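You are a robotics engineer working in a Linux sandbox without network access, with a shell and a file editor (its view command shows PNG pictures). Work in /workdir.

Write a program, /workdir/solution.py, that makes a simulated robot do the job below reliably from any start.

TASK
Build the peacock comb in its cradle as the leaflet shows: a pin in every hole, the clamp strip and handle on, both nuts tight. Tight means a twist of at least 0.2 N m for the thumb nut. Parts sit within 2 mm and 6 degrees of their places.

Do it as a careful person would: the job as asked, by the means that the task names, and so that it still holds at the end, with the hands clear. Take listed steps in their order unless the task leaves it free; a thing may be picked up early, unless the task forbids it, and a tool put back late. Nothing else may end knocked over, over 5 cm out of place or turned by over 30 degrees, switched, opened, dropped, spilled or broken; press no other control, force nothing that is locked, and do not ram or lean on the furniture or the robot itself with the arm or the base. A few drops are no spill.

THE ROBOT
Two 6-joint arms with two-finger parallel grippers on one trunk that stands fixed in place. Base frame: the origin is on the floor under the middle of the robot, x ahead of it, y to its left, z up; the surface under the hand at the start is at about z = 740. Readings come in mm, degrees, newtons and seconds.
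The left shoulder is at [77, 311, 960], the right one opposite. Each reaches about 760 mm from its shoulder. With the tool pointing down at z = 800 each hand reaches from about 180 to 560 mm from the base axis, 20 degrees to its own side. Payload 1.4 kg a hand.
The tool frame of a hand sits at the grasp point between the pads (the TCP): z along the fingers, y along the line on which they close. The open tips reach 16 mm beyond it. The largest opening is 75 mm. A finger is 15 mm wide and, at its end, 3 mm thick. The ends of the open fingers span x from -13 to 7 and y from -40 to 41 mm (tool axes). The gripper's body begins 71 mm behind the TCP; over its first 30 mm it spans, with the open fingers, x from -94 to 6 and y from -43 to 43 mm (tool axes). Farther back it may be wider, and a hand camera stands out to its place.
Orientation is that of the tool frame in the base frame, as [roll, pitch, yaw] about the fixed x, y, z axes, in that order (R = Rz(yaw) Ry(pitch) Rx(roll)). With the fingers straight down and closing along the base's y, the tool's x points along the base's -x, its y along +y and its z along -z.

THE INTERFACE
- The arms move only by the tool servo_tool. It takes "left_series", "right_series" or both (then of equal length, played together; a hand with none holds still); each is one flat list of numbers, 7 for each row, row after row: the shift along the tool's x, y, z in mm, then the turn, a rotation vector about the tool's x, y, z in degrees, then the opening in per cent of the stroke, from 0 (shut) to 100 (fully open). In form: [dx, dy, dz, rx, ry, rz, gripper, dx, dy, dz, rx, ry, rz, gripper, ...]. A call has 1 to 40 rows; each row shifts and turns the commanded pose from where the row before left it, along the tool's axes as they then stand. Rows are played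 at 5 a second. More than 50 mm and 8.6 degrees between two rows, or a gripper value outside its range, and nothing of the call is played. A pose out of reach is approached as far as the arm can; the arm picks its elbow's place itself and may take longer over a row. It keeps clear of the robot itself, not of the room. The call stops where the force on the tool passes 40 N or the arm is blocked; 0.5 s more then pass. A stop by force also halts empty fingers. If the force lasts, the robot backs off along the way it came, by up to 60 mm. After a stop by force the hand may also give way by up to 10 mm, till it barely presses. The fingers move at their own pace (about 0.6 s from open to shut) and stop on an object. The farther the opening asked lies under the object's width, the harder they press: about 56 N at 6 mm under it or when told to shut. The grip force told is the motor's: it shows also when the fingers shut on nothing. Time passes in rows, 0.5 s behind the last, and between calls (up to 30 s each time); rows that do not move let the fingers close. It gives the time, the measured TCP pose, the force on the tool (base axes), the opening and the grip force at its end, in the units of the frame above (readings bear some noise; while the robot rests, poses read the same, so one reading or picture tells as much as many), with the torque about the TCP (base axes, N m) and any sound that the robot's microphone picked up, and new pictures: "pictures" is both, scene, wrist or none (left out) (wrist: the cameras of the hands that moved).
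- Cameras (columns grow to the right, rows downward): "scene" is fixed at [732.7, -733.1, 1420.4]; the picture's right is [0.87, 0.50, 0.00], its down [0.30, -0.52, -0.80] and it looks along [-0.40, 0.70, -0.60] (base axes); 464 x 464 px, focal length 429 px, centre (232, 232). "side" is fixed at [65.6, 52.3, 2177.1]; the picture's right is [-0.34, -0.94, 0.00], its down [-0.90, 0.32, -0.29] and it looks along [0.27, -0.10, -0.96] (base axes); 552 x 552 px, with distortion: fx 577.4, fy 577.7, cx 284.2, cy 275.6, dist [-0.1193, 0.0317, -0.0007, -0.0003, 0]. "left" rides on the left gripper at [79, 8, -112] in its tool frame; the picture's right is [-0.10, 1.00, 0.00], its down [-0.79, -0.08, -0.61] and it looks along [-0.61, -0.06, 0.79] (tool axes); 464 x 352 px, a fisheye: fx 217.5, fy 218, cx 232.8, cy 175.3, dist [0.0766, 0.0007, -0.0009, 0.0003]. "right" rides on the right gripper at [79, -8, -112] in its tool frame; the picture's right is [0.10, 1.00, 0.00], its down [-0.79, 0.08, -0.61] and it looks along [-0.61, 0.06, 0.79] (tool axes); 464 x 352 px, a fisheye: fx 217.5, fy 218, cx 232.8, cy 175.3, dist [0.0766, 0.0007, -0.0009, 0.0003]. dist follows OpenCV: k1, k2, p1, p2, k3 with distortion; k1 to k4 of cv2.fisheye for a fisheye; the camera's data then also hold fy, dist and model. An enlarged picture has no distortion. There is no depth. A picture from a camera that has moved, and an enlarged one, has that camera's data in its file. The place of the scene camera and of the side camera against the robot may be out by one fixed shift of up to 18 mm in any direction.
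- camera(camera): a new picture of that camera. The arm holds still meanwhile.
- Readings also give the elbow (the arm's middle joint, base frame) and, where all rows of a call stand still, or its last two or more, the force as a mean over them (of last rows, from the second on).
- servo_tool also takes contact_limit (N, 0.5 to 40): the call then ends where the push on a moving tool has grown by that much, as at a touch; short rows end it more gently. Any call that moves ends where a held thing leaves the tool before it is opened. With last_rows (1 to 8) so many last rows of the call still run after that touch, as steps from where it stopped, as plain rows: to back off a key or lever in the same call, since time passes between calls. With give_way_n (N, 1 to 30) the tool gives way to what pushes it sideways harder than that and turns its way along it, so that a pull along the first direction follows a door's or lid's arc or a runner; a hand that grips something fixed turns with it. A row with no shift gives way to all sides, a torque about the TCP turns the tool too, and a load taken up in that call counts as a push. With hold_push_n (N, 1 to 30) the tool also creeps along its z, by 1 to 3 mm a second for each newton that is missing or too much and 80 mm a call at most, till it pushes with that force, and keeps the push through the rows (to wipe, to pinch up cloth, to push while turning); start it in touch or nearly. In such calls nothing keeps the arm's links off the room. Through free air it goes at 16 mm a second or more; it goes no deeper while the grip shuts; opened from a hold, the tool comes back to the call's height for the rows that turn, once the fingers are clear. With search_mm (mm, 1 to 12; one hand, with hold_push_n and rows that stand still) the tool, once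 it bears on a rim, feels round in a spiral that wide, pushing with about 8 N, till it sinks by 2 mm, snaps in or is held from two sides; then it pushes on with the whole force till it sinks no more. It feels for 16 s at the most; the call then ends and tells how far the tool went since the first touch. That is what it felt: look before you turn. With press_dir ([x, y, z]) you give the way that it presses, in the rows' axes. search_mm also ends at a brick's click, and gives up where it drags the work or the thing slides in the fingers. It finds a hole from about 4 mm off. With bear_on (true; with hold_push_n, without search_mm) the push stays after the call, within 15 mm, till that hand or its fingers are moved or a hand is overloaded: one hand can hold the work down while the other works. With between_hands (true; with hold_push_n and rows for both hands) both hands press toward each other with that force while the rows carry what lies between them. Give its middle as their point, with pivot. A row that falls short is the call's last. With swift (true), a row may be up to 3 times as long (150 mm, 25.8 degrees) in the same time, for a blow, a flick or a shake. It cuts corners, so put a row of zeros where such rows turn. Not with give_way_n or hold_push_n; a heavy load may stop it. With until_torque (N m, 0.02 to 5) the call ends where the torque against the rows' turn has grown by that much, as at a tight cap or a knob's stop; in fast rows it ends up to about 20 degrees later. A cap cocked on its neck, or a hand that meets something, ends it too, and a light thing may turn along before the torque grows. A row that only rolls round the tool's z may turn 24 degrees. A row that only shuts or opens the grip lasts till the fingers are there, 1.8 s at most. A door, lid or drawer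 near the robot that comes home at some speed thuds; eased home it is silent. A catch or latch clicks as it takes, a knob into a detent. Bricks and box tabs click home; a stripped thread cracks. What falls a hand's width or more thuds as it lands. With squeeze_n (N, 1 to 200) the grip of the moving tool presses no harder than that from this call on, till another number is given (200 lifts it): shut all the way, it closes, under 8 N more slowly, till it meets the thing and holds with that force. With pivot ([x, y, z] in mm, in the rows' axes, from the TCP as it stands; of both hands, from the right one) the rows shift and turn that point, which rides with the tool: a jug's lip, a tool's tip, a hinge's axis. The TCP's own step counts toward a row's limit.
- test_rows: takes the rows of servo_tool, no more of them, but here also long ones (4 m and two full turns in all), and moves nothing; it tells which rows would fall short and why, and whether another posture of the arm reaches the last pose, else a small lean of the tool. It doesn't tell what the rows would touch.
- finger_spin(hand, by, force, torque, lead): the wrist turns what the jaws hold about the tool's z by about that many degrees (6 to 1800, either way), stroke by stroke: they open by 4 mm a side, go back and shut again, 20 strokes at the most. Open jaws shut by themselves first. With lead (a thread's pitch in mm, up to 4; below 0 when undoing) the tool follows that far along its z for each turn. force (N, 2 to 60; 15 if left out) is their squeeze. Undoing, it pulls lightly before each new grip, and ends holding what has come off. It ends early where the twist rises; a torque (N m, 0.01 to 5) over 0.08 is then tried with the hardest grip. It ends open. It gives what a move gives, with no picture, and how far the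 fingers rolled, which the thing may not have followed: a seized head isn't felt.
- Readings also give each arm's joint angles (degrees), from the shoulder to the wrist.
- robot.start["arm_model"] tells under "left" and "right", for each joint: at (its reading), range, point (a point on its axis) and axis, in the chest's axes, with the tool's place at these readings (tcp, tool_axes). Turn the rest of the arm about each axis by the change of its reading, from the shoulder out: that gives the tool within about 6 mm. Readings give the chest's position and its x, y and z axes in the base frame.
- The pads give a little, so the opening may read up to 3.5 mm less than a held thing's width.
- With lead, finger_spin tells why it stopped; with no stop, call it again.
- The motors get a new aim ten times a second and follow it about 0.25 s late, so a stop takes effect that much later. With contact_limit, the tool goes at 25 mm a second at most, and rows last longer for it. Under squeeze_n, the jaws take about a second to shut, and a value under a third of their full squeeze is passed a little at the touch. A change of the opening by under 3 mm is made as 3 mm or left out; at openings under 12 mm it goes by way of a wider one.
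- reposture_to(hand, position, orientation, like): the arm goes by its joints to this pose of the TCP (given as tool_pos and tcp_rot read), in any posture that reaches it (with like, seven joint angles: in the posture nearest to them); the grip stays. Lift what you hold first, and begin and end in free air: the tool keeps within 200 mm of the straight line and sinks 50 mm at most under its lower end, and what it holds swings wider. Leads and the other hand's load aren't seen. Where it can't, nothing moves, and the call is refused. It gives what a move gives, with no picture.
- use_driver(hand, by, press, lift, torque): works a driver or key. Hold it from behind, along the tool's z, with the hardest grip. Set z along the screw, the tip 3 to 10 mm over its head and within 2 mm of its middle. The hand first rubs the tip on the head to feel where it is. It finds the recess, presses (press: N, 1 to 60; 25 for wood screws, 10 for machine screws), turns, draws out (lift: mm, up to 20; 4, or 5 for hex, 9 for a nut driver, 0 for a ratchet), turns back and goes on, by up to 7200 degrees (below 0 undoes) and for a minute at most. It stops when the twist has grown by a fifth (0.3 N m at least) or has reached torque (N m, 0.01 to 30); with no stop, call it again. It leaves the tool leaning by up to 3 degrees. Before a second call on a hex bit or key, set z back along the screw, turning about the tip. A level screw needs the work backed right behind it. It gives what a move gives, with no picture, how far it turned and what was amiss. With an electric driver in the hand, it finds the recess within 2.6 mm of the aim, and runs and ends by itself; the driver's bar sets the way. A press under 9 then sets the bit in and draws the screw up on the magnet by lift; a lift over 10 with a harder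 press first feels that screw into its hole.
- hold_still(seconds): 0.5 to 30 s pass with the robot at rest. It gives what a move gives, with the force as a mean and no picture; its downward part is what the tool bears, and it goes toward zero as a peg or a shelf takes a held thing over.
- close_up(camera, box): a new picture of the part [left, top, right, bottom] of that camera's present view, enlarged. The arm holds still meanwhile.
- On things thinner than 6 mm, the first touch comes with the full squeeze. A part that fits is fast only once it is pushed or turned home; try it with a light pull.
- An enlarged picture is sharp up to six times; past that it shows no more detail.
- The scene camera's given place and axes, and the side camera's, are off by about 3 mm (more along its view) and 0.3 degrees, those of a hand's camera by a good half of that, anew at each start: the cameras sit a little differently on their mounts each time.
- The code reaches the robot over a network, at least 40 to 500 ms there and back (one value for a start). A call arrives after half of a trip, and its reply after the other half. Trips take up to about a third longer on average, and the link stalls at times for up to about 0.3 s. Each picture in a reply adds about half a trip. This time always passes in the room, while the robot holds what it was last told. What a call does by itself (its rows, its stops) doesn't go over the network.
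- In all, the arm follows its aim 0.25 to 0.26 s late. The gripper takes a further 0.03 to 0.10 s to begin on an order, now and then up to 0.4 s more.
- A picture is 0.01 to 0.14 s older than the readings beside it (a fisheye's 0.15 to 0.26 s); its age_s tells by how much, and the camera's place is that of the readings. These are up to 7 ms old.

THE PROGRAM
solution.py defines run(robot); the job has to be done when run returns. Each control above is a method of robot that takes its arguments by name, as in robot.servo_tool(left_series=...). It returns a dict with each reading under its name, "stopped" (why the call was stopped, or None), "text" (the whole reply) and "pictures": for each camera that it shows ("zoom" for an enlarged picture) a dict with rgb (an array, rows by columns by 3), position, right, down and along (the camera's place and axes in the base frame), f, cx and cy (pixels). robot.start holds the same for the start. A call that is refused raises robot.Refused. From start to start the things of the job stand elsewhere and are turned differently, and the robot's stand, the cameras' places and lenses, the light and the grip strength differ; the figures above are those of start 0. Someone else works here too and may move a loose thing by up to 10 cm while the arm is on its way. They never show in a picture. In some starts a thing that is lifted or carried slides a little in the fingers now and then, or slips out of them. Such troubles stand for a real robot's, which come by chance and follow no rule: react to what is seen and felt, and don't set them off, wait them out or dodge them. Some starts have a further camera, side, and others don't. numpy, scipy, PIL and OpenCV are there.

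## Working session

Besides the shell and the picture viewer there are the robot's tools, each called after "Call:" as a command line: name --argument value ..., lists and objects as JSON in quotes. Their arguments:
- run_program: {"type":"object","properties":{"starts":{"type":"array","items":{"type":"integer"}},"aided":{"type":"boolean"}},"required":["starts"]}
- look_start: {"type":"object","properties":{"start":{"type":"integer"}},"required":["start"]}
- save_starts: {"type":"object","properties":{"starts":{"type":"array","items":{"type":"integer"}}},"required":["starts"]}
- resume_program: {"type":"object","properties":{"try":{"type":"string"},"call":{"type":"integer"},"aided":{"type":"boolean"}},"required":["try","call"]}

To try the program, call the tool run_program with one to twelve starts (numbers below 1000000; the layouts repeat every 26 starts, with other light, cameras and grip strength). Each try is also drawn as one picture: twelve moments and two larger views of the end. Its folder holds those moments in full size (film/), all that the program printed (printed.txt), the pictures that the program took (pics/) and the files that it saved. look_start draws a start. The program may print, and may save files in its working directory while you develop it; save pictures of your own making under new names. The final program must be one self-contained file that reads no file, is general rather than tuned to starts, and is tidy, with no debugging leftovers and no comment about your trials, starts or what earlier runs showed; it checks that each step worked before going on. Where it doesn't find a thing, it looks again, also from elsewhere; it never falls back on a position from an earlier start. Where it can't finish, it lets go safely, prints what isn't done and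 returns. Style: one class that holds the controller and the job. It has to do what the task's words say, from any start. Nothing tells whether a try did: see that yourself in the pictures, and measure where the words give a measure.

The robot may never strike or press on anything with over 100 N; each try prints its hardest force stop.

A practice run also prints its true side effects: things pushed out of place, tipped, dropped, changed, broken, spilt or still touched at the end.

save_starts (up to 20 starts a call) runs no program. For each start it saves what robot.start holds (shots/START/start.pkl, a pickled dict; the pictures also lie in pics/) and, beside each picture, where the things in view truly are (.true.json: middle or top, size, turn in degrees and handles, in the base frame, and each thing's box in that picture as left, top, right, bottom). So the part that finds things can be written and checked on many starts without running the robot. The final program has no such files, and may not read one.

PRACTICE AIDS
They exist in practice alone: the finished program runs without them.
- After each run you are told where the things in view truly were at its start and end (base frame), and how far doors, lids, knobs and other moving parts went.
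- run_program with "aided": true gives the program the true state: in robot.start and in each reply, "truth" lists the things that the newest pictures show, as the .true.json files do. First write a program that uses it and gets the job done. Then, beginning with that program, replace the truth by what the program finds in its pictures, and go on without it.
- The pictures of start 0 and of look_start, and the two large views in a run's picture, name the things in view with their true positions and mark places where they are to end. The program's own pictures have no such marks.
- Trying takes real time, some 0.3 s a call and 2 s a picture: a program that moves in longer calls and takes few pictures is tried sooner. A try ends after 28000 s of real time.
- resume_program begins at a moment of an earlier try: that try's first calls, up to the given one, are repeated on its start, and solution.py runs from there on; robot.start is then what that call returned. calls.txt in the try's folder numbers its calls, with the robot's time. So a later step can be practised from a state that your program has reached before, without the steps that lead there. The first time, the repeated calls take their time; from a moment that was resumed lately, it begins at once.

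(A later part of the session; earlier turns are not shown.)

```bash
cd /workdir; cat src/c_vision.py src/d_arm.py
```

```text
# ---------------------------------------------------------------- pictures

def make_view(picture):
    """A picture with its lens; its pose is the camera's as read, in the base frame."""
    axes = np.array([picture['right'], picture['down'], picture['along']], float).T
    rgb = np.asarray(picture['rgb'])[:, :, :3].astype(np.float32)
    return SimpleNamespace(
        rgb=rgb, smooth=cv2.GaussianBlur(rgb, (0, 0), 0.6), maps={},
        pose=frame(picture['position'], Rotation.from_matrix(axes).as_matrix()),
        f=np.array([picture['f'], picture.get('fy', picture['f'])], float),
        centre=np.array([picture['cx'], picture['cy']], float) - 0.5,
        lens=picture.get('model'), dist=picture.get('dist'), size=np.array(rgb.shape[1::-1]), faith=150, hidden=[])


def project(view, points):
    """Pixels of points; those behind the camera land far outside the picture."""
    x, y, z = np.moveaxis((points - view.pose[:3, 3]) @ view.pose[:3, :3], -1, 0)
    r = np.hypot(x, y) + 1e-9
    if view.lens == 'fisheye':
        k = view.dist
        t = np.arctan2(r, z)
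        seen = t < 1.0
        scale = t * (1 + t * t * (k[0] + t * t * (k[1] + t * t * (k[2] + t * t * k[3])))) / r
        x, y = x * scale, y * scale
    else:
        seen = z > r * (0.8 if view.lens else 0.2)
        z = np.where(seen, z, 1e9)
        x, y = x / z, y / z
        if view.lens:
            k1, k2, p1, p2, k3 = view.dist
            s = x * x + y * y
            scale = 1 + s * (k1 + s * (k2 + s * k3))
            x, y = (x * scale + 2 * p1 * x * y + p2 * (s + 2 * x * x),
                    y * scale + 2 * p2 * x * y + p1 * (s + 2 * y * y))
    return np.where(seen[..., None], np.stack([x, y], -1) * view.f + view.centre, -1e4)


def inside(view, pixels, margin=2):
    return ((pixels > margin) & (pixels < view.size - 1 - margin)).all(-1)


def sample(image, pixels):
    """Interpolated picture values at an array of pixels (rows by columns by 2)."""
    return cv2.remap(image, pixels.astype(np.float32), None, cv2.INTER_LINEAR, borderMode=cv2.BORDER_REPLICATE)


def outline(view, body, T, others=(), spacing=3.0):
    """Points on the edges of a shape that should show in the view, with the kind of each edge."""
    eye = view.pose[:3, 3]
    a, b, m, n = np.moveaxis(body.edges, 1, 0)
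    to_eye = at(inv(T), eye) - a
    front_m, front_n = (m * to_eye).sum(1) > 0, (n * to_eye).sum(1) > 0
    keep = (front_m != front_n) | (front_m & ((m * n).sum(1) < 0.5))
    a, b = at(T, a[keep]), at(T, b[keep])
    ua, ub = project(view, a), project(view, b)
    keep = (inside(view, ua) | inside(view, ub)) & (np.minimum(ua, ub) > -9e3).all(1)
    a, b, length = a[keep], b[keep], np.linalg.norm(ub - ua, axis=1)[keep] + 1e-9
    marks = np.arange(spacing / 2, length.sum(), spacing)
    k = np.searchsorted(np.cumsum(length), marks)
    points = b[k] + (a[k] - b[k]) * ((np.cumsum(length)[k] - marks) / length[k])[:, None]
    along = unit(b[k] - a[k])
    rays = unit(points - eye)
    across = unit(np.cross(rays, along))
    aside = across * 1.0 / view.f[0]
    reach, material, normal = cast(eye, unit(np.r_[rays - aside, rays + aside, rays]), [(body, T), *others])
    material, normal = material.reshape(3, -1)[:2], normal.reshape(3, -1, 3)
    visible = reach[2 * len(rays):] > np.linalg.norm(points - eye, axis=1) - 0.5
    same = material[0] == material[1]
    fold = (normal[0] * normal[1]).sum(1) < 0.7
    sign = (SHADE[material[1]] - SHADE[material[0]]) // 2 * (SHADE[material].prod(0) != 0)
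    weight = np.where(sign != 0, 1.0, np.where(same, 0.4, 0.7))
    keep = visible & (~same | fold) & inside(view, project(view, points))
    return SimpleNamespace(points=points[keep], along=along[keep], across=across[keep], sign=sign[keep],
                           weight=weight[keep], material=material.T[keep])


def normals(view, points, along, across):
    """Pixels of edge points, and the picture's direction across each edge."""
    u = project(view, points)
    t = unit(project(view, points + along * 0.1) - u)
    n = np.stack([-t[..., 1], t[..., 0]], -1)
    side = ((project(view, points + across * 0.1) - u) * n).sum(-1, keepdims=True)
    return u, n * np.sign(side)


def edge_candidates(view, line, u, n, reach, count=4):
    """The strongest steps in the picture across each edge point: offsets in pixels, and strengths."""
    offsets = np.arange(-reach - 2, reach + 2.5, 1.0)
    t = np.stack([-n[:, 1], n[:, 0]], 1)
    pixels = u[:, None] + n[:, None] * offsets[:, None]
    profile = sum(sample(view.smooth, pixels + t[:, None] * s) for s in (-1, 0, 1)) / 3
    step = (profile[:, 2:] - profile[:, :-2]) / 2
    slope = np.where(line.sign[:, None] != 0, step.mean(2) * line.sign[:, None], np.sqrt((step ** 2).mean(2)))
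    slope = np.maximum(slope, 0) * inside(view, pixels[:, 1:-1], 1)
    before, here, after = slope[:, :-2], slope[:, 1:-1], slope[:, 2:]
    contrast = here / (profile[:, 2:-2].mean(2) + 15)
    strength = np.where((here >= before) & (here > after), contrast ** 2 / (contrast ** 2 + 0.06 ** 2), 0)
    place = offsets[2:-2] + (after - before) / (2 * np.maximum(2 * here - before - after, 1e-6))
    brass = np.log((profile[..., 1] + 6) / (profile[..., 2] + 6)) + np.maximum(0, profile[..., 1] - 225) / 40
    toward = np.diff((line.material == BRASS).astype(int))
    strength *= np.where(toward != 0, 0.55 + 0.45 * np.tanh(toward * (brass[:, 4:] - brass[:, :-4]) / 0.1 - 0.5), 1)
    best = np.argsort(-strength * (1 + 0.1 * contrast), axis=1)[:, :count]
    return np.take_along_axis(np.clip(place, -99, 99), best, 1), np.take_along_axis(strength, best, 1)


def fit(views, body, T, cov, pivot=None, others=(), spacing=3.0, passes=(10, 4, 2), guess=None, starts=24):
    """Moves a shape from pose T, within the covariance, onto the edges in the views.

    The result has the pose, its covariance, and the share of the expected edges that was found.
    """
    pivot = T[:3, 3].copy() if pivot is None else pivot
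    prior, T = T, T if guess is None else guess
    stiffness = np.linalg.inv(cov + np.eye(6) * 1e-8)
    random = np.random.default_rng(0)
    result = SimpleNamespace(pose=T, cov=cov, found=0.0, count=0, support=0.0)
    for index, reach in enumerate(passes):
        rows = []
        base = between(prior, T, pivot)
        moved = pivot + base[:3]
        for view in views:
            line = outline(view, body, T, [*others, *view.hidden], spacing)
            if len(line.points):
                u, n = normals(view, line.points, line.along, line.across)
                slide = np.stack([((project(view, line.points + e * 0.05) - u) * n).sum(1) / 0.05 for e in (X, Y, Z)], 1)
                rows.append((np.c_[slide, np.cross(line.points - moved, slide) * DEG], line.weight,
                             line.weight * min(1.0, view.faith / len(u)), *edge_candidates(view, line, u, n, reach)))
        if not rows:
            return result
        J, weight, trust, place, strength = (np.concatenate(c) for c in zip(*rows))
        steps = np.zeros((1, 6))
        if index == 0:
            tries = random.multivariate_normal(np.zeros(6), cov, starts)
            size = np.sqrt(((tries @ J.T) ** 2).mean(1, keepdims=True))
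            steps = np.r_[steps, tries * np.minimum(1, 0.5 * reach / (size + 1e-9))]
        for width in np.geomspace(max(0.3 * reach, 0.8), max(0.1 * reach, 0.6), 8):
            miss = place - (steps @ J.T)[:, :, None]
            match = strength * np.exp(-0.5 * (miss / width) ** 2)
            pull = trust[:, None] * match / (match.sum(2, keepdims=True) + 0.25) / width ** 2
            H = np.einsum('mn,ni,nj->mij', pull.sum(2), J, J, optimize=True) + stiffness
            steps = np.linalg.solve(H, ((pull * place).sum(2) @ J - stiffness @ base)[:, :, None])[:, :, 0]
        total = steps + base
        score = np.log1p(match.sum(2) / 0.25) @ trust - 0.5 * ((total @ stiffness) * total).sum(1)
        best = score.argmax()
        T = nudge(steps[best], moved) @ T
        hits = match[best].max(1)
        result = SimpleNamespace(pose=T, cov=np.linalg.inv(H[best]), found=hits @ weight / weight.sum(),
                                 count=len(J), support=hits @ weight)
    return result


def edge_maps(view, blur):
    """How near each pixel is to a step of brightness (12 directions) or of colour (12 more)."""
    if blur not in view.maps:
        level = cv2.GaussianBlur(view.rgb.mean(2), (0, 0), 1.5) + 15
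        gx, gy = (cv2.Sobel(view.smooth, cv2.CV_32F, *d) / 8 / level[:, :, None] for d in ((1, 0), (0, 1)))
        steps = [gx * np.cos(a) + gy * np.sin(a) for a in np.arange(12) * np.pi / 6]
        full = np.sqrt((gx ** 2 + gy ** 2).mean(2))
        maps = []
        for step in [np.maximum(s.mean(2), 0) for s in steps] + [np.sqrt((s ** 2).mean(2)) for s in steps]:
            strength = (step ** 2 / (step ** 2 + 0.08 ** 2) * (step > 0.88 * full)).astype(np.float32)
            near = cv2.GaussianBlur(cv2.dilate(strength, np.ones((blur | 1,) * 2, np.uint8)), (0, 0), blur / 2)
            maps.append(near - 0.7 * cv2.blur(near, (8 * blur + 1,) * 2))
        view.maps[blur] = np.array(maps)
    return view.maps[blur]


def rate(view, line, motions, blur):
    """How well an outline lies on the picture's edges after each of many rigid motions."""
    scores = []
    for M in np.array_split(motions, len(motions) * len(line.points) // 200000 + 1):
        R = M[:, :3, :3].transpose(0, 2, 1)
        u, n = normals(view, line.points @ R + M[:, None, :3, 3], line.along @ R, line.across @ R)
        angle = np.arctan2(n[..., 1], n[..., 0]) + np.pi * (line.sign < 0)
        kind = np.round(angle / (np.pi / 6)).astype(int) % 12 + 12 * (line.sign == 0)
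        seen = inside(view, u)
        column, row = np.moveaxis(np.round(u).astype(int) * seen[..., None], -1, 0)
        scores.append((edge_maps(view, blur)[kind, row, column] * seen) @ line.weight)
    return np.concatenate(scores)


def search(views, body, T, cov, pivot, others=(), spacing=6.0, count=3000, blurs=(6, 4, 3), keep=4):
    """The few best poses of a shape within a wide covariance, by trying many."""
    random = np.random.default_rng(0)
    lines = [outline(v, body, T, [*others, *v.hidden], spacing) for v in views]
    steps = random.multivariate_normal(np.zeros(6), cov, count)
    for index, blur in enumerate(blurs):
        if index:
            parents = np.repeat(steps[:count // 100], 30, 0)
            steps = np.r_[steps[:count // 100], parents + random.multivariate_normal(np.zeros(6), cov, len(parents)) * 0.35 ** index]
        motions = np.tile(np.eye(4), (len(steps), 1, 1))
        motions[:, :3, :3] = spin(steps[:, 3:])
        motions[:, :3, 3] = pivot + steps[:, :3] - motions[:, :3, :3] @ pivot
        order = np.argsort(-sum(rate(v, line, motions, blur) for v, line in zip(views, lines)))
        steps, motions = steps[order], motions[order]
    return [M @ T for M in motions[:keep]]


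# Shares of a shape's edges that count as a sighting where it is expected, and anywhere.
BARELY_SEEN, WELL_SEEN = 0.16, 0.25
CELL = 3.0
FLOOR_PLAN = np.moveaxis(np.mgrid[-237:150:CELL, -540:540:CELL], 0, -1)


def tints(view, scene):
    """A picture laid flat on the work surface: where it is bare as far as known, and where a part's colour shows there."""
    points = np.dstack([FLOOR_PLAN, cv2.blur(ground(FLOOR_PLAN), (5, 5)) + 8])
    eye, pixels = view.pose[:3, 3], project(view, points)
    _, material, normal = cast(eye, unit(points - eye).reshape(-1, 3), [*scene, *view.hidden])
    material = np.where(normal[:, 2] > 0.9, material, UNKNOWN).reshape(points.shape[:2]) * inside(view, pixels)
    r, g, b = np.moveaxis(np.log(sample(view.smooth, pixels) + 6), 2, 0)
    colour = np.dstack([g - b, r - g, (r + g) / 2])
    odd, bare = np.zeros(colour.shape), np.zeros(material.shape)
    for zone in (PLY, TABLE):
        mask = cv2.erode((material == zone).astype(np.uint8), np.ones((2, 2))).astype(float)
        usual = (colour * mask[..., None]).sum((0, 1)) / (mask.sum() + 1e-9)
        for size in (0.5, 0.35, 0.25):
            plain = mask / (1 + (np.linalg.norm((colour - usual) * (3, 3, 1), axis=2) / size) ** 4)
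            usual = cv2.GaussianBlur(colour * plain[..., None], (0, 0), 12) / (cv2.GaussianBlur(plain, (0, 0), 12)[..., None] + 1e-9)
        odd += (colour - usual) * mask[..., None]
        bare += mask
    yellow, red, light = np.moveaxis(odd, 2, 0)
    shares = {BRASS: np.maximum((yellow - 0.1) / 0.35, (light - 0.15) / 0.2 * (red < 0)),
              RED: (red - yellow - 0.15) / 0.4, WALNUT: (-light - 0.2) / 0.3 * (yellow < 0.1)}
    return points, bare, {material: np.clip(share, 0, 1) for material, share in shares.items()}


def spots(view, scene, kind, count):
    """The likeliest places of a kind of part in a picture: score, the camera, a point on the ray and a heading."""
    points, bare, shares = tints(view, scene)
    length, width = kind.size
    n = int(length / CELL / 2) + 4
    cells = np.moveaxis(np.mgrid[-n:n + 1, -n:n + 1], 0, -1) * CELL
    headings = [0] if kind.round else range(0, 180, 4)
    scores = []
    for heading in headings:
        x, y = np.moveaxis(cells @ spin(Z * heading)[:2, :2], -1, 0)
        beyond = np.hypot(x, np.maximum(np.abs(y) - (length - width) / 2, 0)) - width / 2
        core, seen, rim = (cv2.filter2D(image, -1, mask / mask.sum(), borderType=cv2.BORDER_CONSTANT) for image, mask in (
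            (shares[kind.material], beyond < 0), (bare, beyond < 0), (shares[kind.material], (beyond > 5) & (beyond < 11))))
        scores.append(core / (0.25 + 0.75 * seen) - rim)
    best, heading, result = np.max(scores, 0), np.argmax(scores, 0), []
    for _ in range(count):
        k = np.unravel_index(best.argmax(), best.shape)
        result.append(SimpleNamespace(score=best[k], eye=view.pose[:3, 3], point=points[k], heading=headings[heading[k]]))
        best[np.linalg.norm(points - points[k], axis=2) < 10 + length / 2] = 0
    return result


def distinct(places):
    """The likely spots from the best down, each place once."""
    kept = []
    for spot in sorted(places, key=lambda spot: -spot.score):
        if spot.score > 0.3 and all(np.linalg.norm(spot.point - other.point) > 14 for other in kept):
            kept.append(spot)
    return kept[:7]


def rest_poses(kind, spot):
    """The ways in which a part may lie with its patch on a spot's ray."""
    poses, level, ray = [], ground(spot.point), spot.point - spot.eye
    for R in spin(Z * spot.heading) @ kind.rests:
        middle = spot.eye + ray * (at(lying(kind, R, Z * level), kind.middle)[2] - spot.eye[2]) / ray[2]
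        poses.append(lying(kind, R, np.r_[middle[:2], level]))
    return poses


def fit_part(views, kind, T, cov, others, pivot=None, passes=(30, 10, 4), guess=None):
    """Fits a part, leaving out the turn about its own axis if it is round."""
    if kind.round:
        flat = np.eye(6)
        flat[3:, 3:] -= np.outer(T[:3, 2], T[:3, 2])
        cov = flat @ cov @ flat
    return fit(views, kind.body, T, cov, at(T, kind.middle) if pivot is None else pivot, others, 4, passes, guess)


def fit_any(views, kind, poses, others):
    """The best fit of a resting part from several rough poses; its merit falls if it seems to float."""
    def attempt(T, passes, guess=None):
        cov = spread((4, 4, 3), 10) if kind.round else spread(6, (3, 10, 3), T[:3, :3])
        seen = fit_part(views, kind, T, cov, others, passes=passes, guess=guess)
        afloat = max(0, abs(clearance(kind.body, seen.pose, others)) - 1)
        seen.merit = seen.found / (1 + (afloat / 4) ** 2) * (0.92 + 0.08 * seen.pose[2, 2])
        return seen
    rough = sorted(((attempt(T, (30, 10)), T) for T in poses), key=lambda pair: -pair[0].merit)
    return max((attempt(T, (10, 4, 4), seen.pose) for seen, T in rough[:8]), key=lambda seen: seen.merit)


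# ---------------------------------------------------------------- the arm's chain

JOINTS = [0, 1, 3, 4, 5, 6]
STROKE = 75.0


def read_pose(reply, name):
    return frame(reply[name + '_tool_pos'], Rotation.from_euler('xyz', reply[name + '_tcp_rot'], degrees=True).as_matrix())


def make_chain(model, chest):
    return SimpleNamespace(
        zero=np.array(model['at'])[JOINTS], limits=np.array(model['range'])[JOINTS],
        points=np.array(model['point'])[JOINTS] + chest, axes=unit(np.array(model['axis'])[JOINTS]),
        tool=frame(np.array(model['tcp']) + chest, Rotation.from_matrix(np.array(model['tool_axes']).T).as_matrix()))


def forward(chain, q):
    """Tool pose, its step for one degree of each joint, and the points on the joints' axes."""
    T, points, axes = np.eye(4), [], []
    for R, point, axis in zip(spin(chain.axes * (q - chain.zero)[:, None]), chain.points, chain.axes):
        points.append(at(T, point))
        axes.append(T[:3, :3] @ axis)
        T = T @ frame(point - R @ point, R)
    T = T @ chain.tool
    return T, np.r_[np.cross(axes, T[:3, 3] - np.array(points)).T * DEG, np.array(axes).T], np.array(points)


def inverse(chain, goal, q, margin=0.0):
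    """Joint angles for a tool pose, from a guess; and by how much they miss it."""
    weight = np.array([1, 1, 1, 4, 4, 4.0])
    low, high = chain.limits[:, 0] + margin, chain.limits[:, 1] - margin
    low[2] = max(low[2], 5 * margin)
    last = np.inf
    for _ in range(40):
        T, J, _ = forward(chain, q)
        miss = between(T, goal, T[:3, 3]) * weight
        if abs(np.linalg.norm(miss) - last) < 0.01 or np.linalg.norm(miss) < 0.01:
            break
        last = np.linalg.norm(miss)
        J = J * weight[:, None]
        step = np.linalg.solve(J.T @ J + 0.01 * np.eye(6), J.T @ miss)
        q = np.clip(q + step * min(1, 20 / np.abs(step).max()), low, high)
    return q, np.linalg.norm(miss)


def swing(start, end, arch=0.0):
    """Postures on the joints' own way, eased at both ends and arched upward by the shoulder."""
    count = int((np.abs(end - start).max() + 2 * arch) / 3.5) + 3
    return [start + (end - start) * (1 - np.cos(a)) / 2 - np.eye(6)[1] * arch * np.sin(a) for a in np.linspace(0, np.pi, count + 1)[1:]]


def skeleton(chain, q):
    """Points along the arm's links, the hand and its camera."""
    T, _, points = forward(chain, q)
    joints = np.r_[points[1:4], at(T, [(-44, 0, -200), (-44, 0, -100), (0, 0, 0), (70, 0, -112)])]
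    return np.linspace(joints[:-1], joints[1:], 6).reshape(-1, 3)


def torques(chain, q):
    """Roughly what gravity puts on each joint, in N m."""
    T, J, points = forward(chain, q)
    places = [points[0], points[1:3].mean(0), points[2:4].mean(0), points[4], points[5], at(T, (-44, 0, -90))]
    weights = np.outer([0, 1.2, 1.3, 0.45, 0.4, 0.7], -9.81e-3 * Z)
    return np.array([np.cross(places[j:] - points[j], weights[j:]).sum(0) @ J[3:, j] for j in range(6)])


# What the readings miss is learnt as seven blocks of six numbers: the joints' zero errors, their sag,
# their play and their scale errors, then a step of the base, one of the tool and a passing rest.
ERROR_START = np.r_[np.zeros(12), -0.16, -0.05, -0.03, 0, -0.05, -0.03, np.zeros(24)]
PASSING = np.array([0.5, 0.5, 0.5, 0.12, 0.12, 0.12])
ERROR_SPREAD = np.r_[[2.5] * 6, 0.1, 0.15, 0.15, 0.6, 0.6, 0.6, [0.04] * 6, [0.4] * 6,
                     9, 9, 3, 0.3, 0.3, 0.8, 2, 2, 2, 0.3, 0.3, 0.3, PASSING]
MID_POSTURE = np.array([0, 40, 85, 40, 90, 0])
PLAY = 0.3

# The lag of a joint behind its command: a bias, its growth with load, the friction band, and a
# passing part for either direction.
DRAG_START = np.array([[0, 0, band, 0, 0] for band in (0.26, 0.88, 0.46, 0.44, 0.34, 0.39)], float)
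DRAG_SPREAD = np.array([0.2, 0.03, 0.15, 0.12, 0.12])
SCATTER = np.array([0.1, 0.15, 0.25, 0.27, 0.15, 0.13])
LEAST_STEP = np.array([0.06, 0.2, 0.2, 0.35, 0.25, 0.25])


def true_pose(hand, q, slack):
    """The tool's pose in the kit frame at these readings, and its slopes by joints and by errors."""
    zero, sag, play, scale, base, mount, rest = hand.error.reshape(7, 6)
    load, swing = torques(hand.chain, q), (q - MID_POSTURE) / 50
    T, J, _ = forward(hand.chain, q + zero + sag * load + play * slack + scale * swing)
    B = nudge(base, BAR_TOP * Z) @ hand.to_kit
    T = B @ T @ nudge(mount, np.zeros(3))
    J = np.kron(np.eye(2), B[:3, :3]) @ J
    lever = np.eye(6)
    lever[:3, 3:] = np.cross(np.eye(3), T[:3, 3] - BAR_TOP * Z).T * DEG
    slopes = np.c_[J, J * load, J * slack, J * swing, lever, np.kron(np.eye(2), T[:3, :3]), np.eye(6)]
    return nudge(rest, T[:3, 3]) @ T, J, slopes


def drag_terms(chain, q, sense):
    return np.c_[np.ones(6), torques(chain, q), sense, sense > 0, sense < 0]


def demands(T, points, across, up, turn, slide=-Z):
    """Weights on a step of the tool: the points may miss by so many mm, if they can still slide there."""
    rows = [np.c_[np.zeros((3, 3)), np.eye(3) / turn]]
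    for point in np.atleast_2d(points):
        moves = np.c_[np.eye(3), np.cross(np.eye(3), point - T[:3, 3]).T * DEG]
        rows += [(moves[:2] - np.outer(slide[:2] / slide[2], moves[2])) / across, moves[2:] / up]
    return np.concatenate(rows)
```

```bash
cd /workdir; cat src/e_ctrl.py; cat dev_hooks.py
```

```text
# ---------------------------------------------------------------- the controller and the job

class Unfinished(Exception):
    """A step that could not be done."""


class CombBuilder:

    def __init__(self, robot):
        self.robot = robot
        self.reply = robot.start
        racked = [(PINS, frame((RACK_X, y * side, RACK_TOP))) for side in (1, -1) for y in RACK_Y]
        self.things = [SimpleNamespace(kind=kind, pose=pose, last=None, loose=True, idle=[])
                       for kind, pose in [(STRIPS, None), (HANDLES, None), (NUTS, None), (NUTS, None), *racked]]
        chest = np.array(robot.start['chest position'], float)
        self.hands = []
        for name, side in SIDES.items():
            chain = make_chain(robot.start['arm_model'][name], chest)
            read = read_pose(robot.start, name)
            eye = inv(read) @ make_view(robot.start['pictures'][name]).pose
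            self.hands.append(SimpleNamespace(
                name=name, side=side, chain=chain, q=chain.zero, slack=np.zeros(6), aim=read, astray=False,
                gap=STROKE, opening=100.0, to_kit=np.eye(4), load=None, grip=None, nut=None, view=None, eye=eye, eye_as_read=eye,
                error=ERROR_START.copy(), error_cov=np.diag(ERROR_SPREAD ** 2),
                drag=DRAG_START.copy(), drag_cov=np.tile(np.diag(DRAG_SPREAD ** 2), (6, 1, 1))))
        self.take_readings(robot.start)

    # ------------------------------------------------------------ readings

    def take_readings(self, reply):
        self.reply = reply
        for hand in self.hands:
            hand.gap = reply[hand.name + '_finger_gap']
            self.note_pose(hand, read_pose(reply, hand.name), np.array(reply[hand.name + '_joint angles'], float)[JOINTS])

    def note_pose(self, hand, read, q):
        """Refines the joint angles by the tool's pose as read."""
        T, J, _ = forward(hand.chain, q)
        weight = 1 / np.array([0.08, 0.08, 0.08, 0.04, 0.04, 0.04])
        miss = between(T, read, T[:3, 3]) * weight
        self.follow(hand, q + np.linalg.lstsq(np.r_[J * weight[:, None], np.eye(6) / 0.05], np.r_[miss, np.zeros(6)], rcond=None)[0])
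        self.carry(hand)

    def carry(self, hand):
        if hand.load:
            hand.load.pose = self.pose(hand) @ hand.grip

    def follow(self, hand, q):
        """Notes a change of the joints: it takes up their play, and what was learnt in passing fades."""
        hand.slack = np.clip(hand.slack + (q - hand.q) / (PLAY / 2), -1, 1)
        travel = np.abs(q - hand.q)
        keep = np.r_[np.ones(36), np.full(6, np.exp(-np.linalg.norm(travel) / 30))]
        hand.error = hand.error * keep
        hand.error_cov = hand.error_cov * np.outer(keep, keep) + np.diag((1 - keep ** 2) * ERROR_SPREAD ** 2)
        keep = np.r_[1, 1, 1, np.full(2, np.exp(-np.linalg.norm(travel) / 15))]
        hand.drag = hand.drag * keep
        hand.drag_cov = hand.drag_cov * np.outer(keep, keep) + np.diag((1 - keep ** 2) * DRAG_SPREAD ** 2)
        hand.q = q

    def pose(self, hand):
        return true_pose(hand, hand.q, hand.slack)[0]

    def doubt(self, hand):
        """The covariance of the tool's pose."""
        slopes = true_pose(hand, hand.q, hand.slack)[2]
        return slopes @ hand.error_cov @ slopes.T

    # ------------------------------------------------------------ moving

    def posture(self, hand, goal, q=None, margin=2.0):
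        """Readings at which the tool truly stands at the goal, and by how much they miss it."""
        q = hand.q if q is None else q
        for _ in range(3):
            T = true_pose(hand, q, hand.slack)[0]
            q, miss = inverse(hand.chain, forward(hand.chain, q)[0] @ inv(T) @ goal, q, margin)
            if miss > 40:
                break
        return q, miss

    def solve(self, hand, goal, margin=2.0):
        """The posture for a pose anywhere, or None if it is out of reach."""
        q, miss = self.posture(hand, goal, np.r_[-self.heading(hand, goal[:3, 3]), MID_POSTURE[1:]], margin)
        return q if miss < 0.5 else None

    def line(self, hand, goal, step=15.0, start=None):
        """Postures along the straight way to the goal, as far as the arm reaches."""
        q = hand.q if start is None else start
        T = true_pose(hand, q, hand.slack)[0]
        way = between(T, goal, T[:3, 3])
        count = int(max(np.linalg.norm(way[:3]) / step, np.linalg.norm(way[3:]) / 5)) + 1
        path = []
        for share in np.arange(1, count + 1) / count:
            q, miss = self.posture(hand, nudge(way * share, T[:3, 3]) @ T, q)
            if miss > 1.5:
                break
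            path.append(q)
        return path

    def play(self, hand, path=(), gap=None, picture=False, free=True, **limits):
        """Takes the joints along a path, leading each by its friction and play; tells whether all of it ran."""
        if hand.astray and len(path):
            self.reset_aim(hand)
        if gap is not None:
            hand.opening = float(np.clip(100 * gap / STROKE, 0, 100))
        path = np.array([hand.q, *path])
        steps = np.diff(path, axis=0)
        senses = np.sign(steps) * (np.abs(steps).sum(0) > 0.7 * LEAST_STEP)
        stages = [(path[0], 0.8 * senses[0])] if len(steps) else []
        aims = []
        for q, sense in stages + list(zip(path[1:], senses)):
            lead = (drag_terms(hand.chain, q, sense) * hand.drag).sum(1)
            lead += hand.error[12:18] * (hand.slack - np.sign(sense)) * (sense != 0)
            command = np.clip(q + lead, *hand.chain.limits.T)
            aims.append(forward(hand.chain, command)[0])
        start = hand.q
        for q in path[1:-1]:
            self.follow(hand, q)
        ran = self.send(hand, aims, picture, limits)
        if ran and free and len(steps):
            self.learn_drag(hand, command, senses[-1] * (np.abs(path[-1] - start) > 0.7 * LEAST_STEP))
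        return ran

    def send(self, hand, aims, picture, limits):
        """Plays a series of commanded poses; tells whether all of it ran."""
        rows = []
        for aim in aims:
            step = inv(hand.aim) @ aim
            for left in range(int(max(np.linalg.norm(step[:3, 3]) / 45, np.linalg.norm(turn_of(step[:3, :3])) / 8)) + 1, 0, -1):
                # The robot takes rows in tenths of a mm and hundredths of a degree.
                step = inv(hand.aim) @ aim
                shift, turn = np.round(step[:3, 3] / left, 1), np.round(turn_of(step[:3, :3]) / left, 2)
                rows.append([*shift, *turn, hand.opening])
                hand.aim = hand.aim @ frame(shift, spin(turn))
        rows += [[0, 0, 0, 0, 0, 0, hand.opening]] * (4 if picture else 2)
        hand.view = None
        while rows:
            series, rows = rows[:40], rows[40:]
            reply = self.robot.servo_tool(**{hand.name + '_series': [float(v) for row in series for v in row]},
                                          pictures='wrist' if picture and not rows else 'none', **limits)
            short = bool(reply['stopped']) or 'out of reach' in reply['text']
            if short:
                break
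        self.take_readings(reply)
        hand.astray = hand.astray or short
        if hand.name in reply.get('pictures', {}):
            hand.view = self.place_view(hand, reply['pictures'][hand.name])
        self.check_loads()
        return not short

    def check_loads(self):
        for hand in self.hands:
            if hand.load and hand.gap < 1:
                thing, hand.load = hand.load, None
                thing.pose = None
                raise Unfinished(f'the {thing.kind.name} slipped out of the fingers')

    def reset_aim(self, hand):
        """Sets the commanded pose anew, which a stop leaves unknown."""
        hand.aim = read_pose(self.reply, hand.name)
        angles = Rotation.from_matrix(hand.aim[:3, :3]).as_euler('xyz', degrees=True)
        with suppress(self.robot.Refused):
            self.take_readings(self.robot.reposture_to(hand=hand.name, position=hand.aim[:3, 3].tolist(), orientation=angles.tolist(),
                                                       like=list(self.reply[hand.name + '_joint angles'])))
            hand.astray = bool(self.reply['stopped'])
        hand.drag_cov[:, 0, 0] += DRAG_SPREAD[0] ** 2

    def learn_drag(self, hand, command, sense):
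        """Learns from a free move how the joints lag."""
        terms = drag_terms(hand.chain, hand.q, sense)
        for j in np.flatnonzero(sense):
            gain = hand.drag_cov[j] @ terms[j]
            variance = terms[j] @ gain + SCATTER[j] ** 2
            surprise = np.clip(command[j] - hand.q[j] - terms[j] @ hand.drag[j], -0.6, 0.6)
            hand.drag[j] += gain * surprise / variance
            hand.drag_cov[j] -= np.outer(gain, gain) / variance

    def trim(self, hand, goal, weigh, tries=8):
        """Brings the tool to the goal with the fewest joints, till the weighed miss is under 1; gives that miss."""
        choices = (np.arange(1, 64)[:, None] >> np.arange(6)) & 1
        for _ in range(tries):
            T, J, _ = true_pose(hand, hand.q, hand.slack)
            miss, slopes = weigh @ between(T, goal, T[:3, 3]), weigh @ J
            if np.linalg.norm(miss) < 1:
                break
            best = (np.inf, None)
            for chosen in choices:
                A = slopes * chosen
                step = np.linalg.solve(A.T @ A + 0.02 * np.eye(6), A.T @ miss)
                step = np.sign(step) * np.maximum(np.abs(step), LEAST_STEP) * chosen
                cost = np.sum((miss - slopes @ step) ** 2) + np.sum((A * SCATTER) ** 2)
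                best = min(best, (cost, tuple(step)))
            if best[0] > 0.8 * miss @ miss:
                break
            step = np.array(best[1])
            count = int(np.abs(step).max() / 1.0) + 1
            self.play(hand, [hand.q + step * (k + 1) / count for k in range(count)])
        T = self.pose(hand)
        return np.linalg.norm(weigh @ between(T, goal, T[:3, 3]))

    # ------------------------------------------------------------ looking

    def other(self, hand):
        return self.hands[hand is self.hands[0]]

    def scenery(self, *left_out):
        """Shapes and poses of all parts whose place is known, and of the table."""
        return [(DESK, np.eye(4))] + [(t.kind.body, t.pose) for t in self.things if t.pose is not None and not any(t is o for o in left_out)]

    def scene(self, *left_out):
        return [(KIT, np.eye(4))] + self.scenery(*left_out)

    def outer_shape(self, hand):
        return hand_shape(round(hand.gap)), self.pose(hand)

    def place_view(self, hand, picture, enlarged=False):
        """Places a hand's picture by the kit's edges in it; this also corrects the hand's pose."""
        view = make_view(picture)
        self.note_pose(hand, view.pose @ inv(hand.eye_as_read), hand.q)
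        T, _, slopes = true_pose(hand, hand.q, hand.slack)
        view.pose, view.hidden = T @ hand.eye, [self.outer_shape(h) for h in (hand, self.other(hand))]
        view.faith = 12 if enlarged else 150
        cov = self.doubt(hand) + spread(0.25, 0.06)
        pivot, others = T[:3, 3], self.scenery()
        seen = fit([view], KIT, np.eye(4), cov, pivot, others, *((5, (20, 6)) if enlarged else ()))
        if not enlarged and (seen.found < 0.35 or np.trace(cov[:3, :3]) > 30):
            for guess in search([view], KIT, np.eye(4), cov + spread(3, 1), pivot, others, keep=2):
                other = fit([view], KIT, np.eye(4), cov, pivot, others, guess=guess)
                seen = other if other.support > seen.support else seen
        view.sure = seen.found > 0.3 and seen.count > 50
        if view.sure:
            gain = hand.error_cov @ slopes.T @ np.linalg.inv(cov)
            hand.error = hand.error + gain @ between(T, inv(seen.pose) @ T, pivot)
            hand.error_cov = hand.error_cov - gain @ (cov - seen.cov) @ gain.T
            view.pose = inv(seen.pose) @ view.pose
            view.hidden[0] = (view.hidden[0][0], inv(seen.pose) @ T)
            self.carry(hand)
        log('   look#%d' % self.robot.n, hand.name[0], 'zoom' if enlarged else 'wide', between(T, inv(seen.pose) @ T, pivot), 'found %.2f n %d' % (seen.found, seen.count), '' if view.sure else 'UNSURE')
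        return view

    def look(self, hand):
        if hand.view is None:
            hand.view = self.place_view(hand, self.robot.camera(camera=hand.name)['pictures'][hand.name])
        return hand.view

    def zoom(self, hand, points, margin=8):
        """An enlarged picture round these points, or None if they are out of sight."""
        view = self.look(hand)
        pixels = project(view, np.asarray(points, float))
        pixels = pixels[inside(view, pixels)]
        if not len(pixels):
            return None
        half = np.clip(np.ptp(pixels, axis=0).max() / 2 + margin, 39, 170)
        middle = np.clip((pixels.min(0) + pixels.max(0)) / 2, half, view.size - half)
        box = [int(round(v)) for v in (*(middle - half), *(middle + half))]
        return self.place_view(hand, self.robot.close_up(camera=hand.name, box=box)['pictures']['zoom'], True)

    def find_kit(self):
        T, middle = frame((480, 0, 0)), 780 * Z
        view = make_view(self.robot.start['pictures']['scene'])
        T = search([view], KIT, T, spread((60, 90, 4), (0.2, 0.2, 10)), at(T, middle), [(DESK, T)], count=12000, blurs=(8, 5, 3))[0]
        seen = fit([view], KIT, T, spread(8, (0.3, 0.3, 1)), at(T, middle), [(DESK, T)])
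        place = frame(at(seen.pose, middle) * (1, 1, 0), spin(turn_of(seen.pose[:3, :3]) * Z))
        for hand in self.hands:
            hand.to_kit = inv(place)

    def heading(self, hand, point):
        """The direction from the shoulder to a point."""
        x, y, _ = np.asarray(point) - at(hand.to_kit, hand.chain.points[0])
        return np.arctan2(y, x) / DEG



# ================= dev hooks
import pickle,time,traceback
np.set_printoptions(precision=2,suppress=True,linewidth=220)
_T0=time.time();_LOG=open('dev.txt','w');_DATA=[]
def log(*a): print(*a,file=_LOG,flush=True)
def _draw(view,things,others=(),s=2,sp=3.0):
    im=cv2.resize(view.rgb.astype(np.uint8),None,fx=s,fy=s,interpolation=cv2.INTER_CUBIC)
    for i,(b,T) in enumerate(things):
        l=outline(view,b,T,[*others,*[t for j,t in enumerate(things) if j!=i],*getattr(view,'hidden',())],sp)
        for u,sg in zip(project(view,l.points),l.sign):
            cv2.circle(im,tuple(int(round(x)) for x in ((u+.5)*s-.5)*4),3,(0,255,0) if sg else (0,255,255),-1,cv2.LINE_AA,2)
    return im
_N=[0]
def snap(tag,views,things,others=(),s=1.25):
    if not views: return
    ims=[_draw(v,things,others,s=s,sp=5.0) for v in views];h=max(i.shape[0] for i in ims)
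    im=np.concatenate([np.pad(i,((0,h-i.shape[0]),(0,0),(0,0))) for i in ims],1)
    _N[0]+=1;cv2.imwrite('v%03d_%s.jpg'%(_N[0],tag.replace(' ','_')),im[:,:,::-1]);log('   snap',_N[0],tag)
_TRUTH=[];_LAST={};_NAMES=('comb pin','clamp strip','comb handle','thumb nut')
class _Counter:
    def __init__(s,r): s._r=r;s.n=0
    def __getattr__(s,k):
        v=getattr(s._r,k)
        if k in('start','Refused') or not callable(v): return v
        def f(*a,**kw):
            s.n+=1;r=v(*a,**kw)
            extra=[l for l in r.get('text','').split('\n') if l and not l.startswith(('time_s','left_','right_','chest','left joints','right joints','stops so far'))]
            if r.get('stopped') or (extra and k not in('camera','close_up')): log('  !! call',s.n,k,r.get('stopped'),extra)
            for t in (r.get('truth') or {}).get('things',[]) if isinstance(r.get('truth'),dict) else r.get('truth') or []:
                if t['name'] in _TRUTH and k!='close_up': log('      TRUE',t['name'],t['centre'],t['yaw'],t['tilt'],t['foot_top_z'],{k:v for k,v in t.items() if k not in('name','centre','yaw','tilt','foot_top_z','size','box')})
            tr=r.get('truth')
            if tr and k!='close_up':
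                tr=tr.get('things',[]) if isinstance(tr,dict) else tr;_DATA.append(dict(kind='truth',n=s.n,things=tr))
                for t in tr:
                    old=_LAST.get(t['name'],[])
                    if t['name'] in _NAMES and old and min(np.linalg.norm(np.array(t['centre'])-o) for o in old)>12 and t['centre'][2]<785: log('      MOVED',t['name'],t['centre'],t['yaw'],t['tilt'])
                    _LAST.setdefault(t['name'],[]).append(np.array(t['centre']))
            return r
        return f
_play=CombBuilder.play
def _p(self,hand,path=(),*a,**k):
    q0=hand.q;T0=self.pose(hand);want=true_pose(hand,path[-1],hand.slack)[0] if len(path) else T0
    r=_play(self,hand,path,*a,**k);T=self.pose(hand);n=hand.name
    log('#%d'%self.robot.n,n[0],'t%.0f'%self.reply['time_s'],'rows',len(path),'at',T[:3,3].round(1),'err',between(want,T,want[:3,3]).round(1),'dq',(path[-1]-q0).round(1) if len(path) else '','F',self.reply[n+'_ft_force'],self.reply[n+'_moment'],'gap',hand.gap,self.reply[n+'_grasp_force'])
    _DATA.append(dict(kind='play',h=n,q0=q0,path=np.array(path),q=hand.q,cmd=inverse(hand.chain,hand.aim,hand.q)[0],free=k.get('free',True),tau=torques(hand.chain,hand.q),drag=hand.drag.copy(),n=self.robot.n))
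    return r
CombBuilder.play=_p
_pv=CombBuilder.place_view
def _v(self,hand,picture,*a,**k):
    v=_pv(self,hand,picture,*a,**k);v.n=self.robot.n;v.hand=hand.name;return v
CombBuilder.place_view=_v
_fit=fit
_BODIES=dict(KIT=KIT,PIN=PIN,STRIP=STRIP,HANDLE=HANDLE,NUT=NUT,DESK=DESK)
def _name(b): return next((k for k,v in _BODIES.items() if v is b),None)
def fit(views,body,T,cov,pivot=None,others=(),*a,**k):
    r=_fit(views,body,T,cov,pivot,others,*a,**k)
    if _name(body) not in (None,'KIT'):
        _DATA.append(dict(kind='fit',body=_name(body),T=T,cov=cov,pivot=pivot,others=[(_name(b),P) for b,P in others],pose=r.pose,found=r.found,snap=_N[0]+1,
            views=[dict(n=getattr(v,'n',None),hand=getattr(v,'hand',None),pose=v.pose,hidden=[(abs(b.solids[0].points[:,1]).min()*2,P) for b,P in v.hidden]) for v in views]))
    return r
def dump(b):
    hs=[SimpleNamespace(**{**vars(h),'view':None,'load':None if h.load is None else [t is h.load for t in b.things].index(True),'nut':None if h.nut is None else [t is h.nut for t in b.things].index(True)}) for h in b.hands]
    pickle.dump((hs,[{**vars(t),'kind':t.kind.name} for t in b.things]),open('state_%d.pkl'%b.robot.n,'wb'));log('STATE',b.robot.n,'cpu %.0f real %.0f'%(time.process_time(),time.time()-_T0))
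def restore(robot,path,start=0):
    b=CombBuilder(SimpleNamespace(start=pickle.load(open('/workdir/shots/%d/start.pkl'%start,'rb'))));b.robot=robot
    if path:
        b.hands,ts=pickle.load(open('/workdir/'+path,'rb'));K={k.name:k for k in (PINS,STRIPS,HANDLES,NUTS)}
        b.things=[SimpleNamespace(**{**t,'kind':K[t['kind']]}) for t in ts]
        for h in b.hands: h.load=None if h.load is None else b.things[h.load];h.nut=None if h.nut is None else b.things[h.nut]
    return b
_run=run
def run(robot):
    try: _run(_Counter(robot))
    except Exception: log(traceback.format_exc());print(traceback.format_exc()[-800:])
    pickle.dump(_DATA,open('log.pkl','wb'))
```

```bash
cd /workdir; sed -n 1,250p src/f_job.py
```

```text
    # ------------------------------------------------------------ planning

    def room(self, hand, T, gap, *left_out):
        """How far the hand and its load stay from everything else at this pose."""
        scene = self.scene(hand.load, *left_out)
        least = clearance(hand_shape(round(gap)), T, scene)
        return clearance(hand.load.kind.body, T @ hand.grip, scene, least) if hand.load else least

    def apart(self, hand, q, other_q):
        """The distance between the two arms."""
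        return cdist(skeleton(hand.chain, q), skeleton(self.other(hand).chain, other_q)).min()

    def strain(self, hand, T):
        """A cost that grows toward the ends of the arm's reach."""
        q = self.solve(hand, T, 4)
        if q is None:
            return np.inf
        spare = np.minimum(q - hand.chain.limits[:, 0], hand.chain.limits[:, 1] - q)
        return (max(0, 75 - q[2]) / 15) ** 2 + np.sum((np.maximum(0, 20 - spare) / 10) ** 2) + ((q[4] - 90) / 50) ** 2 + (q[5] / 90) ** 2

    def easiest(self, hand, thing, choices, hold, most):
        """Of some (cost, pose) pairs for a thing, the one where the hand holds it best, with the whole cost."""
        corners, rated = hand_shape(thing.kind.opening).points, []
        for cost, P in choices:
            points = at(P @ hold, corners)
            if cost < most and (P @ hold)[2, 2] < -0.15 and (points[:, 2] - ground(points) > 0.15 * (14 - corners[:, 2])).all():
                rated.append((cost + self.strain(hand, frame(Z * 25) @ P @ hold), P))
        best = (most, None)
        for cost, P in sorted(rated, key=lambda pair: pair[0]):
            if cost >= best[0]:
                break
            room = self.room(hand, P @ hold, thing.kind.opening, thing)
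            cost += (max(0, 4 - room) / 3) ** 2
            if room > 0.5 and cost < best[0] and self.solve(hand, P @ hold) is not None:
                best = (cost, P)
        return best

    def plan(self, thing, pose, grips, goals, most=30.0):
        """The hand and the hold that take a thing from a pose to one of the (cost, pose) goals most easily."""
        best = SimpleNamespace(cost=most, hand=None)
        starts = [(0, pose @ frame(R=R)) for R in thing.kind.turns]
        for (cost, hold), hand in product(sorted(grips, key=lambda pair: pair[0]), self.hands):
            first, start = self.easiest(hand, thing, starts, hold, best.cost - cost)
            if start is not None:
                last, goal = self.easiest(hand, thing, goals, hold, best.cost - cost - first)
                if goal is not None:
                    best = SimpleNamespace(cost=cost + first + last, hand=hand, hold=hold, start=start, goal=goal)
        return best if best.hand else None

    def plan_direct(self, thing, pose, goal):
        return self.plan(thing, pose, thing.kind.grips, [(0, goal @ frame(R=R)) for R in thing.kind.turns])

    def free_places(self, thing, goal, lays, onward=True):
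        """Poses in which a thing may be let go over the board, each with a cost for the way on from there."""
        kind, places = thing.kind, []
        for y, lay in product(range(-270, 271, 90), lays):
            place = np.array([-105.0, y, BOARD_TOP])
            rest = lying(kind, lay, place)
            if clearance(kind.body, rest, [(COMB, np.eye(4))] + self.scenery(thing)[1:]) < 19:
                continue
            way = self.plan_direct(thing, rest, goal) if onward else SimpleNamespace(cost=(y / 200) ** 2)
            if way:
                places += [(way.cost + (tilt / 12) ** 2, lying(kind, lay @ R @ spin(Y * tilt), place + Z))
                           for R in kind.turns[::2 if kind.round else 1] for tilt in kind.leeway]
        return places

    def plan_detour(self, thing, goal, most):
        """A way to lay a thing down anew, where it cannot well go to its goal as it lies."""
        kind = thing.kind
        way = self.plan(thing, thing.pose, kind.spare_grips, self.free_places(thing, goal, kind.lays[0]), most)
        return way or self.plan(thing, thing.pose, kind.spare_grips, self.free_places(thing, goal, kind.lays[1], False), most - 30)

    def travel(self, hand, goal, gap=None, picture=False):
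        """Takes the tool to a pose by the lowest way that keeps clear of everything."""
        last = self.solve(hand, goal)
        if last is None:
            raise Unfinished('a place is out of reach')
        ends = [(hand.q, self.pose(hand)), (last, goal)]
        best = (-np.inf, None)
        for k in range(12):
            level = min(T[2, 3] for _, T in ends) + 20 * k
            up, down = ([q] + (self.line(hand, frame(Z * (level - T[2, 3])) @ T, start=q) if level > T[2, 3] + 1 else []) for q, T in ends)
            over = swing(up[-1], down[-1], 3.0 * max(0, k - 5))
            room = min(self.room(hand, true_pose(hand, q, hand.slack)[0], max(hand.gap, gap or 0)) for q in over)
            if room > best[0]:
                best = (room, up[1:] + over + down[-2::-1])
            if room > 12:
                break
        log('   travel room %.1f' % best[0])
        other = self.other(hand)
        if min(self.apart(hand, q, other.q) for q in best[1]) < min(130, self.apart(hand, hand.q, other.q) - 5):
            self.park(other)
        if not self.play(hand, best[1], gap, picture):
            raise Unfinished(f'the {hand.name} arm was stopped on its way')

    # ------------------------------------------------------------ getting ready

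    def park(self, hand):
        self.travel(hand, hand.to_kit @ frame((290, 440 * hand.side, 1000), lean(10 * hand.side, 15)))

    def calibrate(self, hand):
        """Finds the hand against the kit, and its camera against its fingers."""
        for point, pitch in (((-130, 120 * hand.side, 940), 15), ((-150, 30 * hand.side, 880), 5)):
            self.travel(hand, frame(point, lean(self.heading(hand, point), pitch)), STROKE, True)
        if not self.look(hand).sure:
            raise Unfinished(f'the {hand.name} camera does not show the kit')
        views = [self.zoom(hand, at(self.pose(hand), [(7, y, 16), (-15, y, 0), (7, y, -10)])) for y in (hand.gap / 2, -hand.gap / 2)]
        T = self.pose(hand)
        for view in views:
            view.pose, view.hidden, view.faith = T @ hand.eye, [], 75
        fingers = shape(finger_solids(hand.gap, (FINGER_END, FINGER_ROOT)))
        seen = fit(views, fingers, T, spread(2, 0.17), views[0].pose[:3, 3], self.scene(), 5, (36, 12, 4))
        log('fingers', between(np.eye(4), inv(T) @ seen.pose, np.zeros(3)), seen.found)
        hand.eye = inv(seen.pose) @ T @ hand.eye
        hand.error[30:36] += between(np.eye(4), inv(T) @ seen.pose, np.zeros(3))
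        hand.view = None

    def stand_by(self, hand, point):
        """Puts a free hand where its camera sees the point from its own side, clear of the other arm."""
        for distance, heading in product((350, 400, 450), (45, 60, 75)):
            R = lean(-heading * hand.side, 38)
            T = frame(point - R @ (hand.eye[:3, 3] + distance * unit(np.array([-0.4, 0, 1]))), R)
            q = self.solve(hand, T)
            if q is not None and self.apart(hand, q, self.other(hand).q) > 145:
                if np.linalg.norm(self.pose(hand)[:3, 3] - T[:3, 3]) > 70:
                    self.travel(hand, T, STROKE, True)
                return

    # ------------------------------------------------------------ finding the parts

    def close_views(self, hands, points):
        views = [view for view in (self.zoom(hand, points) for hand in hands) if view]
        for view in views:
            view.faith = 25
        return views

    def measure(self, hands, thing, cov, pivot=None):
        """Finds a thing anew near the place where it should be; tells whether it shows there."""
        kind, scene = thing.kind, self.scene(thing)
        views = self.close_views(hands, at(thing.pose, kind.body.marks))
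        seen = fit_part(views, kind, thing.pose, cov, scene, pivot)
        if seen.found < WELL_SEEN:
            wide = cov + spread(3, 6 if kind.round else 3)
            other = fit_part(views, kind, thing.pose, wide, scene, pivot, (70, 30, 10, 4))
            log('   wide', other.pose[:3, 3], 'found %.2f for %.2f' % (other.found, seen.found))
            seen = other if other.found > 1.25 * seen.found else seen
        log('   measure', kind.name, seen.pose[:3, 3], seen.pose[:3, 2], 'moved', between(thing.pose, seen.pose, thing.pose[:3, 3]), 'found %.2f n %d' % (seen.found, seen.count), len(views))
        snap(kind.name, views, [(kind.body, seen.pose), (KIT, np.eye(4))], self.scenery(thing))
        if seen.found > BARELY_SEEN:
            thing.pose = seen.pose
        return seen.found > BARELY_SEEN

    def confirm(self, hands, thing, cov):
        if not self.measure(hands, thing, cov):
            thing.last, thing.pose = thing.pose, None
            raise Unfinished(f'the {thing.kind.name} is not where it was')

    def examine(self, thing, poses):
        """Takes a thing as found if it shows in about one of these poses, which lie close together."""
        kind = thing.kind
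        views = self.close_views(self.hands, np.concatenate([at(T, kind.body.points) for T in poses]))
        seen = fit_any(views, kind, poses, self.scene())
        log('   examine', kind.name, poses[0][:3, 3], '->', seen.pose[:3, 3], seen.pose[:3, 2], 'merit %.2f found %.2f n %d' % (seen.merit, seen.found, seen.count))
        snap(kind.name, views, [(kind.body, seen.pose)], self.scene())
        if seen.merit > WELL_SEEN and seen.count > 25:
            thing.pose = seen.pose
        return thing.pose is not None

    def survey(self, wanted, goal):
        """Finds all parts that lie loose, going from one lookout to the next till the wanted one is found."""
        for thing in self.things:
            if thing.loose and thing.pose is not None and thing.pose[2, 3] < RACK_TOP - 10:
                thing.last, thing.pose = thing.pose, None
        for (x, y, z), heading, pitch in LOOKOUTS:
            for hand in self.hands:
                self.travel(hand, frame((x, y * hand.side, z), lean(heading * hand.side, pitch)), STROKE)
            views = [self.look(hand) for hand in self.hands]
            for thing in self.things:
                if thing.pose is None and thing.last is not None:
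                    self.examine(thing, [thing.last])
            if wanted.pose is None and wanted.last is not None:
                self.examine(wanted, [goal])
            for thing in self.things:
                if thing.pose is None:
                    places = [spot for view in views for spot in spots(view, self.scene(), thing.kind, 6 if thing.kind.round else 2)]
                    any(self.examine(thing, rest_poses(thing.kind, spot)) for spot in distinct(places))
            if wanted.pose is not None:
                return
        raise Unfinished(f'the {wanted.kind.name} is nowhere to be seen')

    # ------------------------------------------------------------ taking and placing

    def watch_load(self, hand):
        """Measures, with both hands' cameras, how the load sits between the fingers."""
        self.look(hand)
        T = self.pose(hand)
        if not self.measure([hand, self.other(hand)], hand.load, spread((1.5, 0.7, 1.5), (1.5, 3, 1.5), T[:3, :3]), at(T, PAD)):
            self.carry(hand)
            raise Unfinished(f'the {hand.load.kind.name} does not show in the fingers')
        hand.grip = inv(self.pose(hand)) @ hand.load.pose
        log('   grip', hand.grip[:3, 3], hand.grip[:3, 2])

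    def hover(self, hand, entry, height):
        """The pose from which the shoulder alone sinks the tool by this height to the entry pose."""
        q = self.posture(hand, entry)[0]
        J = true_pose(hand, q, hand.slack)[1]
        q = q + np.eye(6)[1] * height / J[2, 1]
        return true_pose(hand, q, hand.slack)[0], J[:, 1]

    def sink(self, hand, depth):
        J = true_pose(hand, hand.q, hand.slack)[1]
        count = int(depth / 3) + 1
        self.play(hand, [hand.q - np.eye(6)[1] * depth / J[2, 1] * (k + 1) / count for k in range(count)], picture=True, free=False)

    def rise(self, hand, height, picture=False):
        self.play(hand, self.line(hand, frame(Z * height) @ self.pose(hand), 8), picture=picture, free=False)

    def close_on(self, hand, G, width):
        """Brings the open jaws exactly to a pose and shuts them; tells whether they hold something of this width."""
        weigh = demands(G, at(G, PAD), 1.2, 1.2, 2)
        for _ in range(3):
            if self.trim(hand, G, weigh) < 2:
                self.play(hand, gap=0)
                return -4 < hand.gap - width < 2.5
            self.play(hand, self.line(hand, frame(way_out(G) * 8) @ G))
            self.play(hand, self.line(hand, G, 4))
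        return False

    def take(self, thing, way):
        hand, kind = way.hand, thing.kind
        thing.pose = way.start
        out = way_out(thing.pose @ way.hold)
        racked = thing.pose[2, 3] > RACK_TOP - 10
        self.travel(hand, frame(out * 40) @ thing.pose @ way.hold, kind.opening, True)
        self.confirm([hand], thing, self.doubt(hand) + (spread((1, 1, 0.3), 0.3) if racked else spread((1.5, 1.5, 0.5), 1.5)))
        self.play(hand, self.line(hand, frame(out * 16) @ thing.pose @ way.hold), picture=True)
        self.confirm([hand], thing, spread((0.7, 0.7, 0.4), 0.4))
        G = thing.pose @ way.hold
        self.play(hand, self.line(hand, frame(out) @ G, 5))
        thing.last = thing.pose
        if not self.close_on(hand, G, kind.width):
            thing.pose = None
            self.back_off(hand, kind.opening)
            raise Unfinished(f'the fingers missed the {kind.name}')
        self.look(hand)
        hand.load, hand.grip = thing, inv(self.pose(hand)) @ thing.pose
        log('   grip', hand.grip[:3, 3], hand.grip[:3, 2])
        self.rise(hand, kind.entry + 14 - thing.pose[2, 3] if racked else 25)
```

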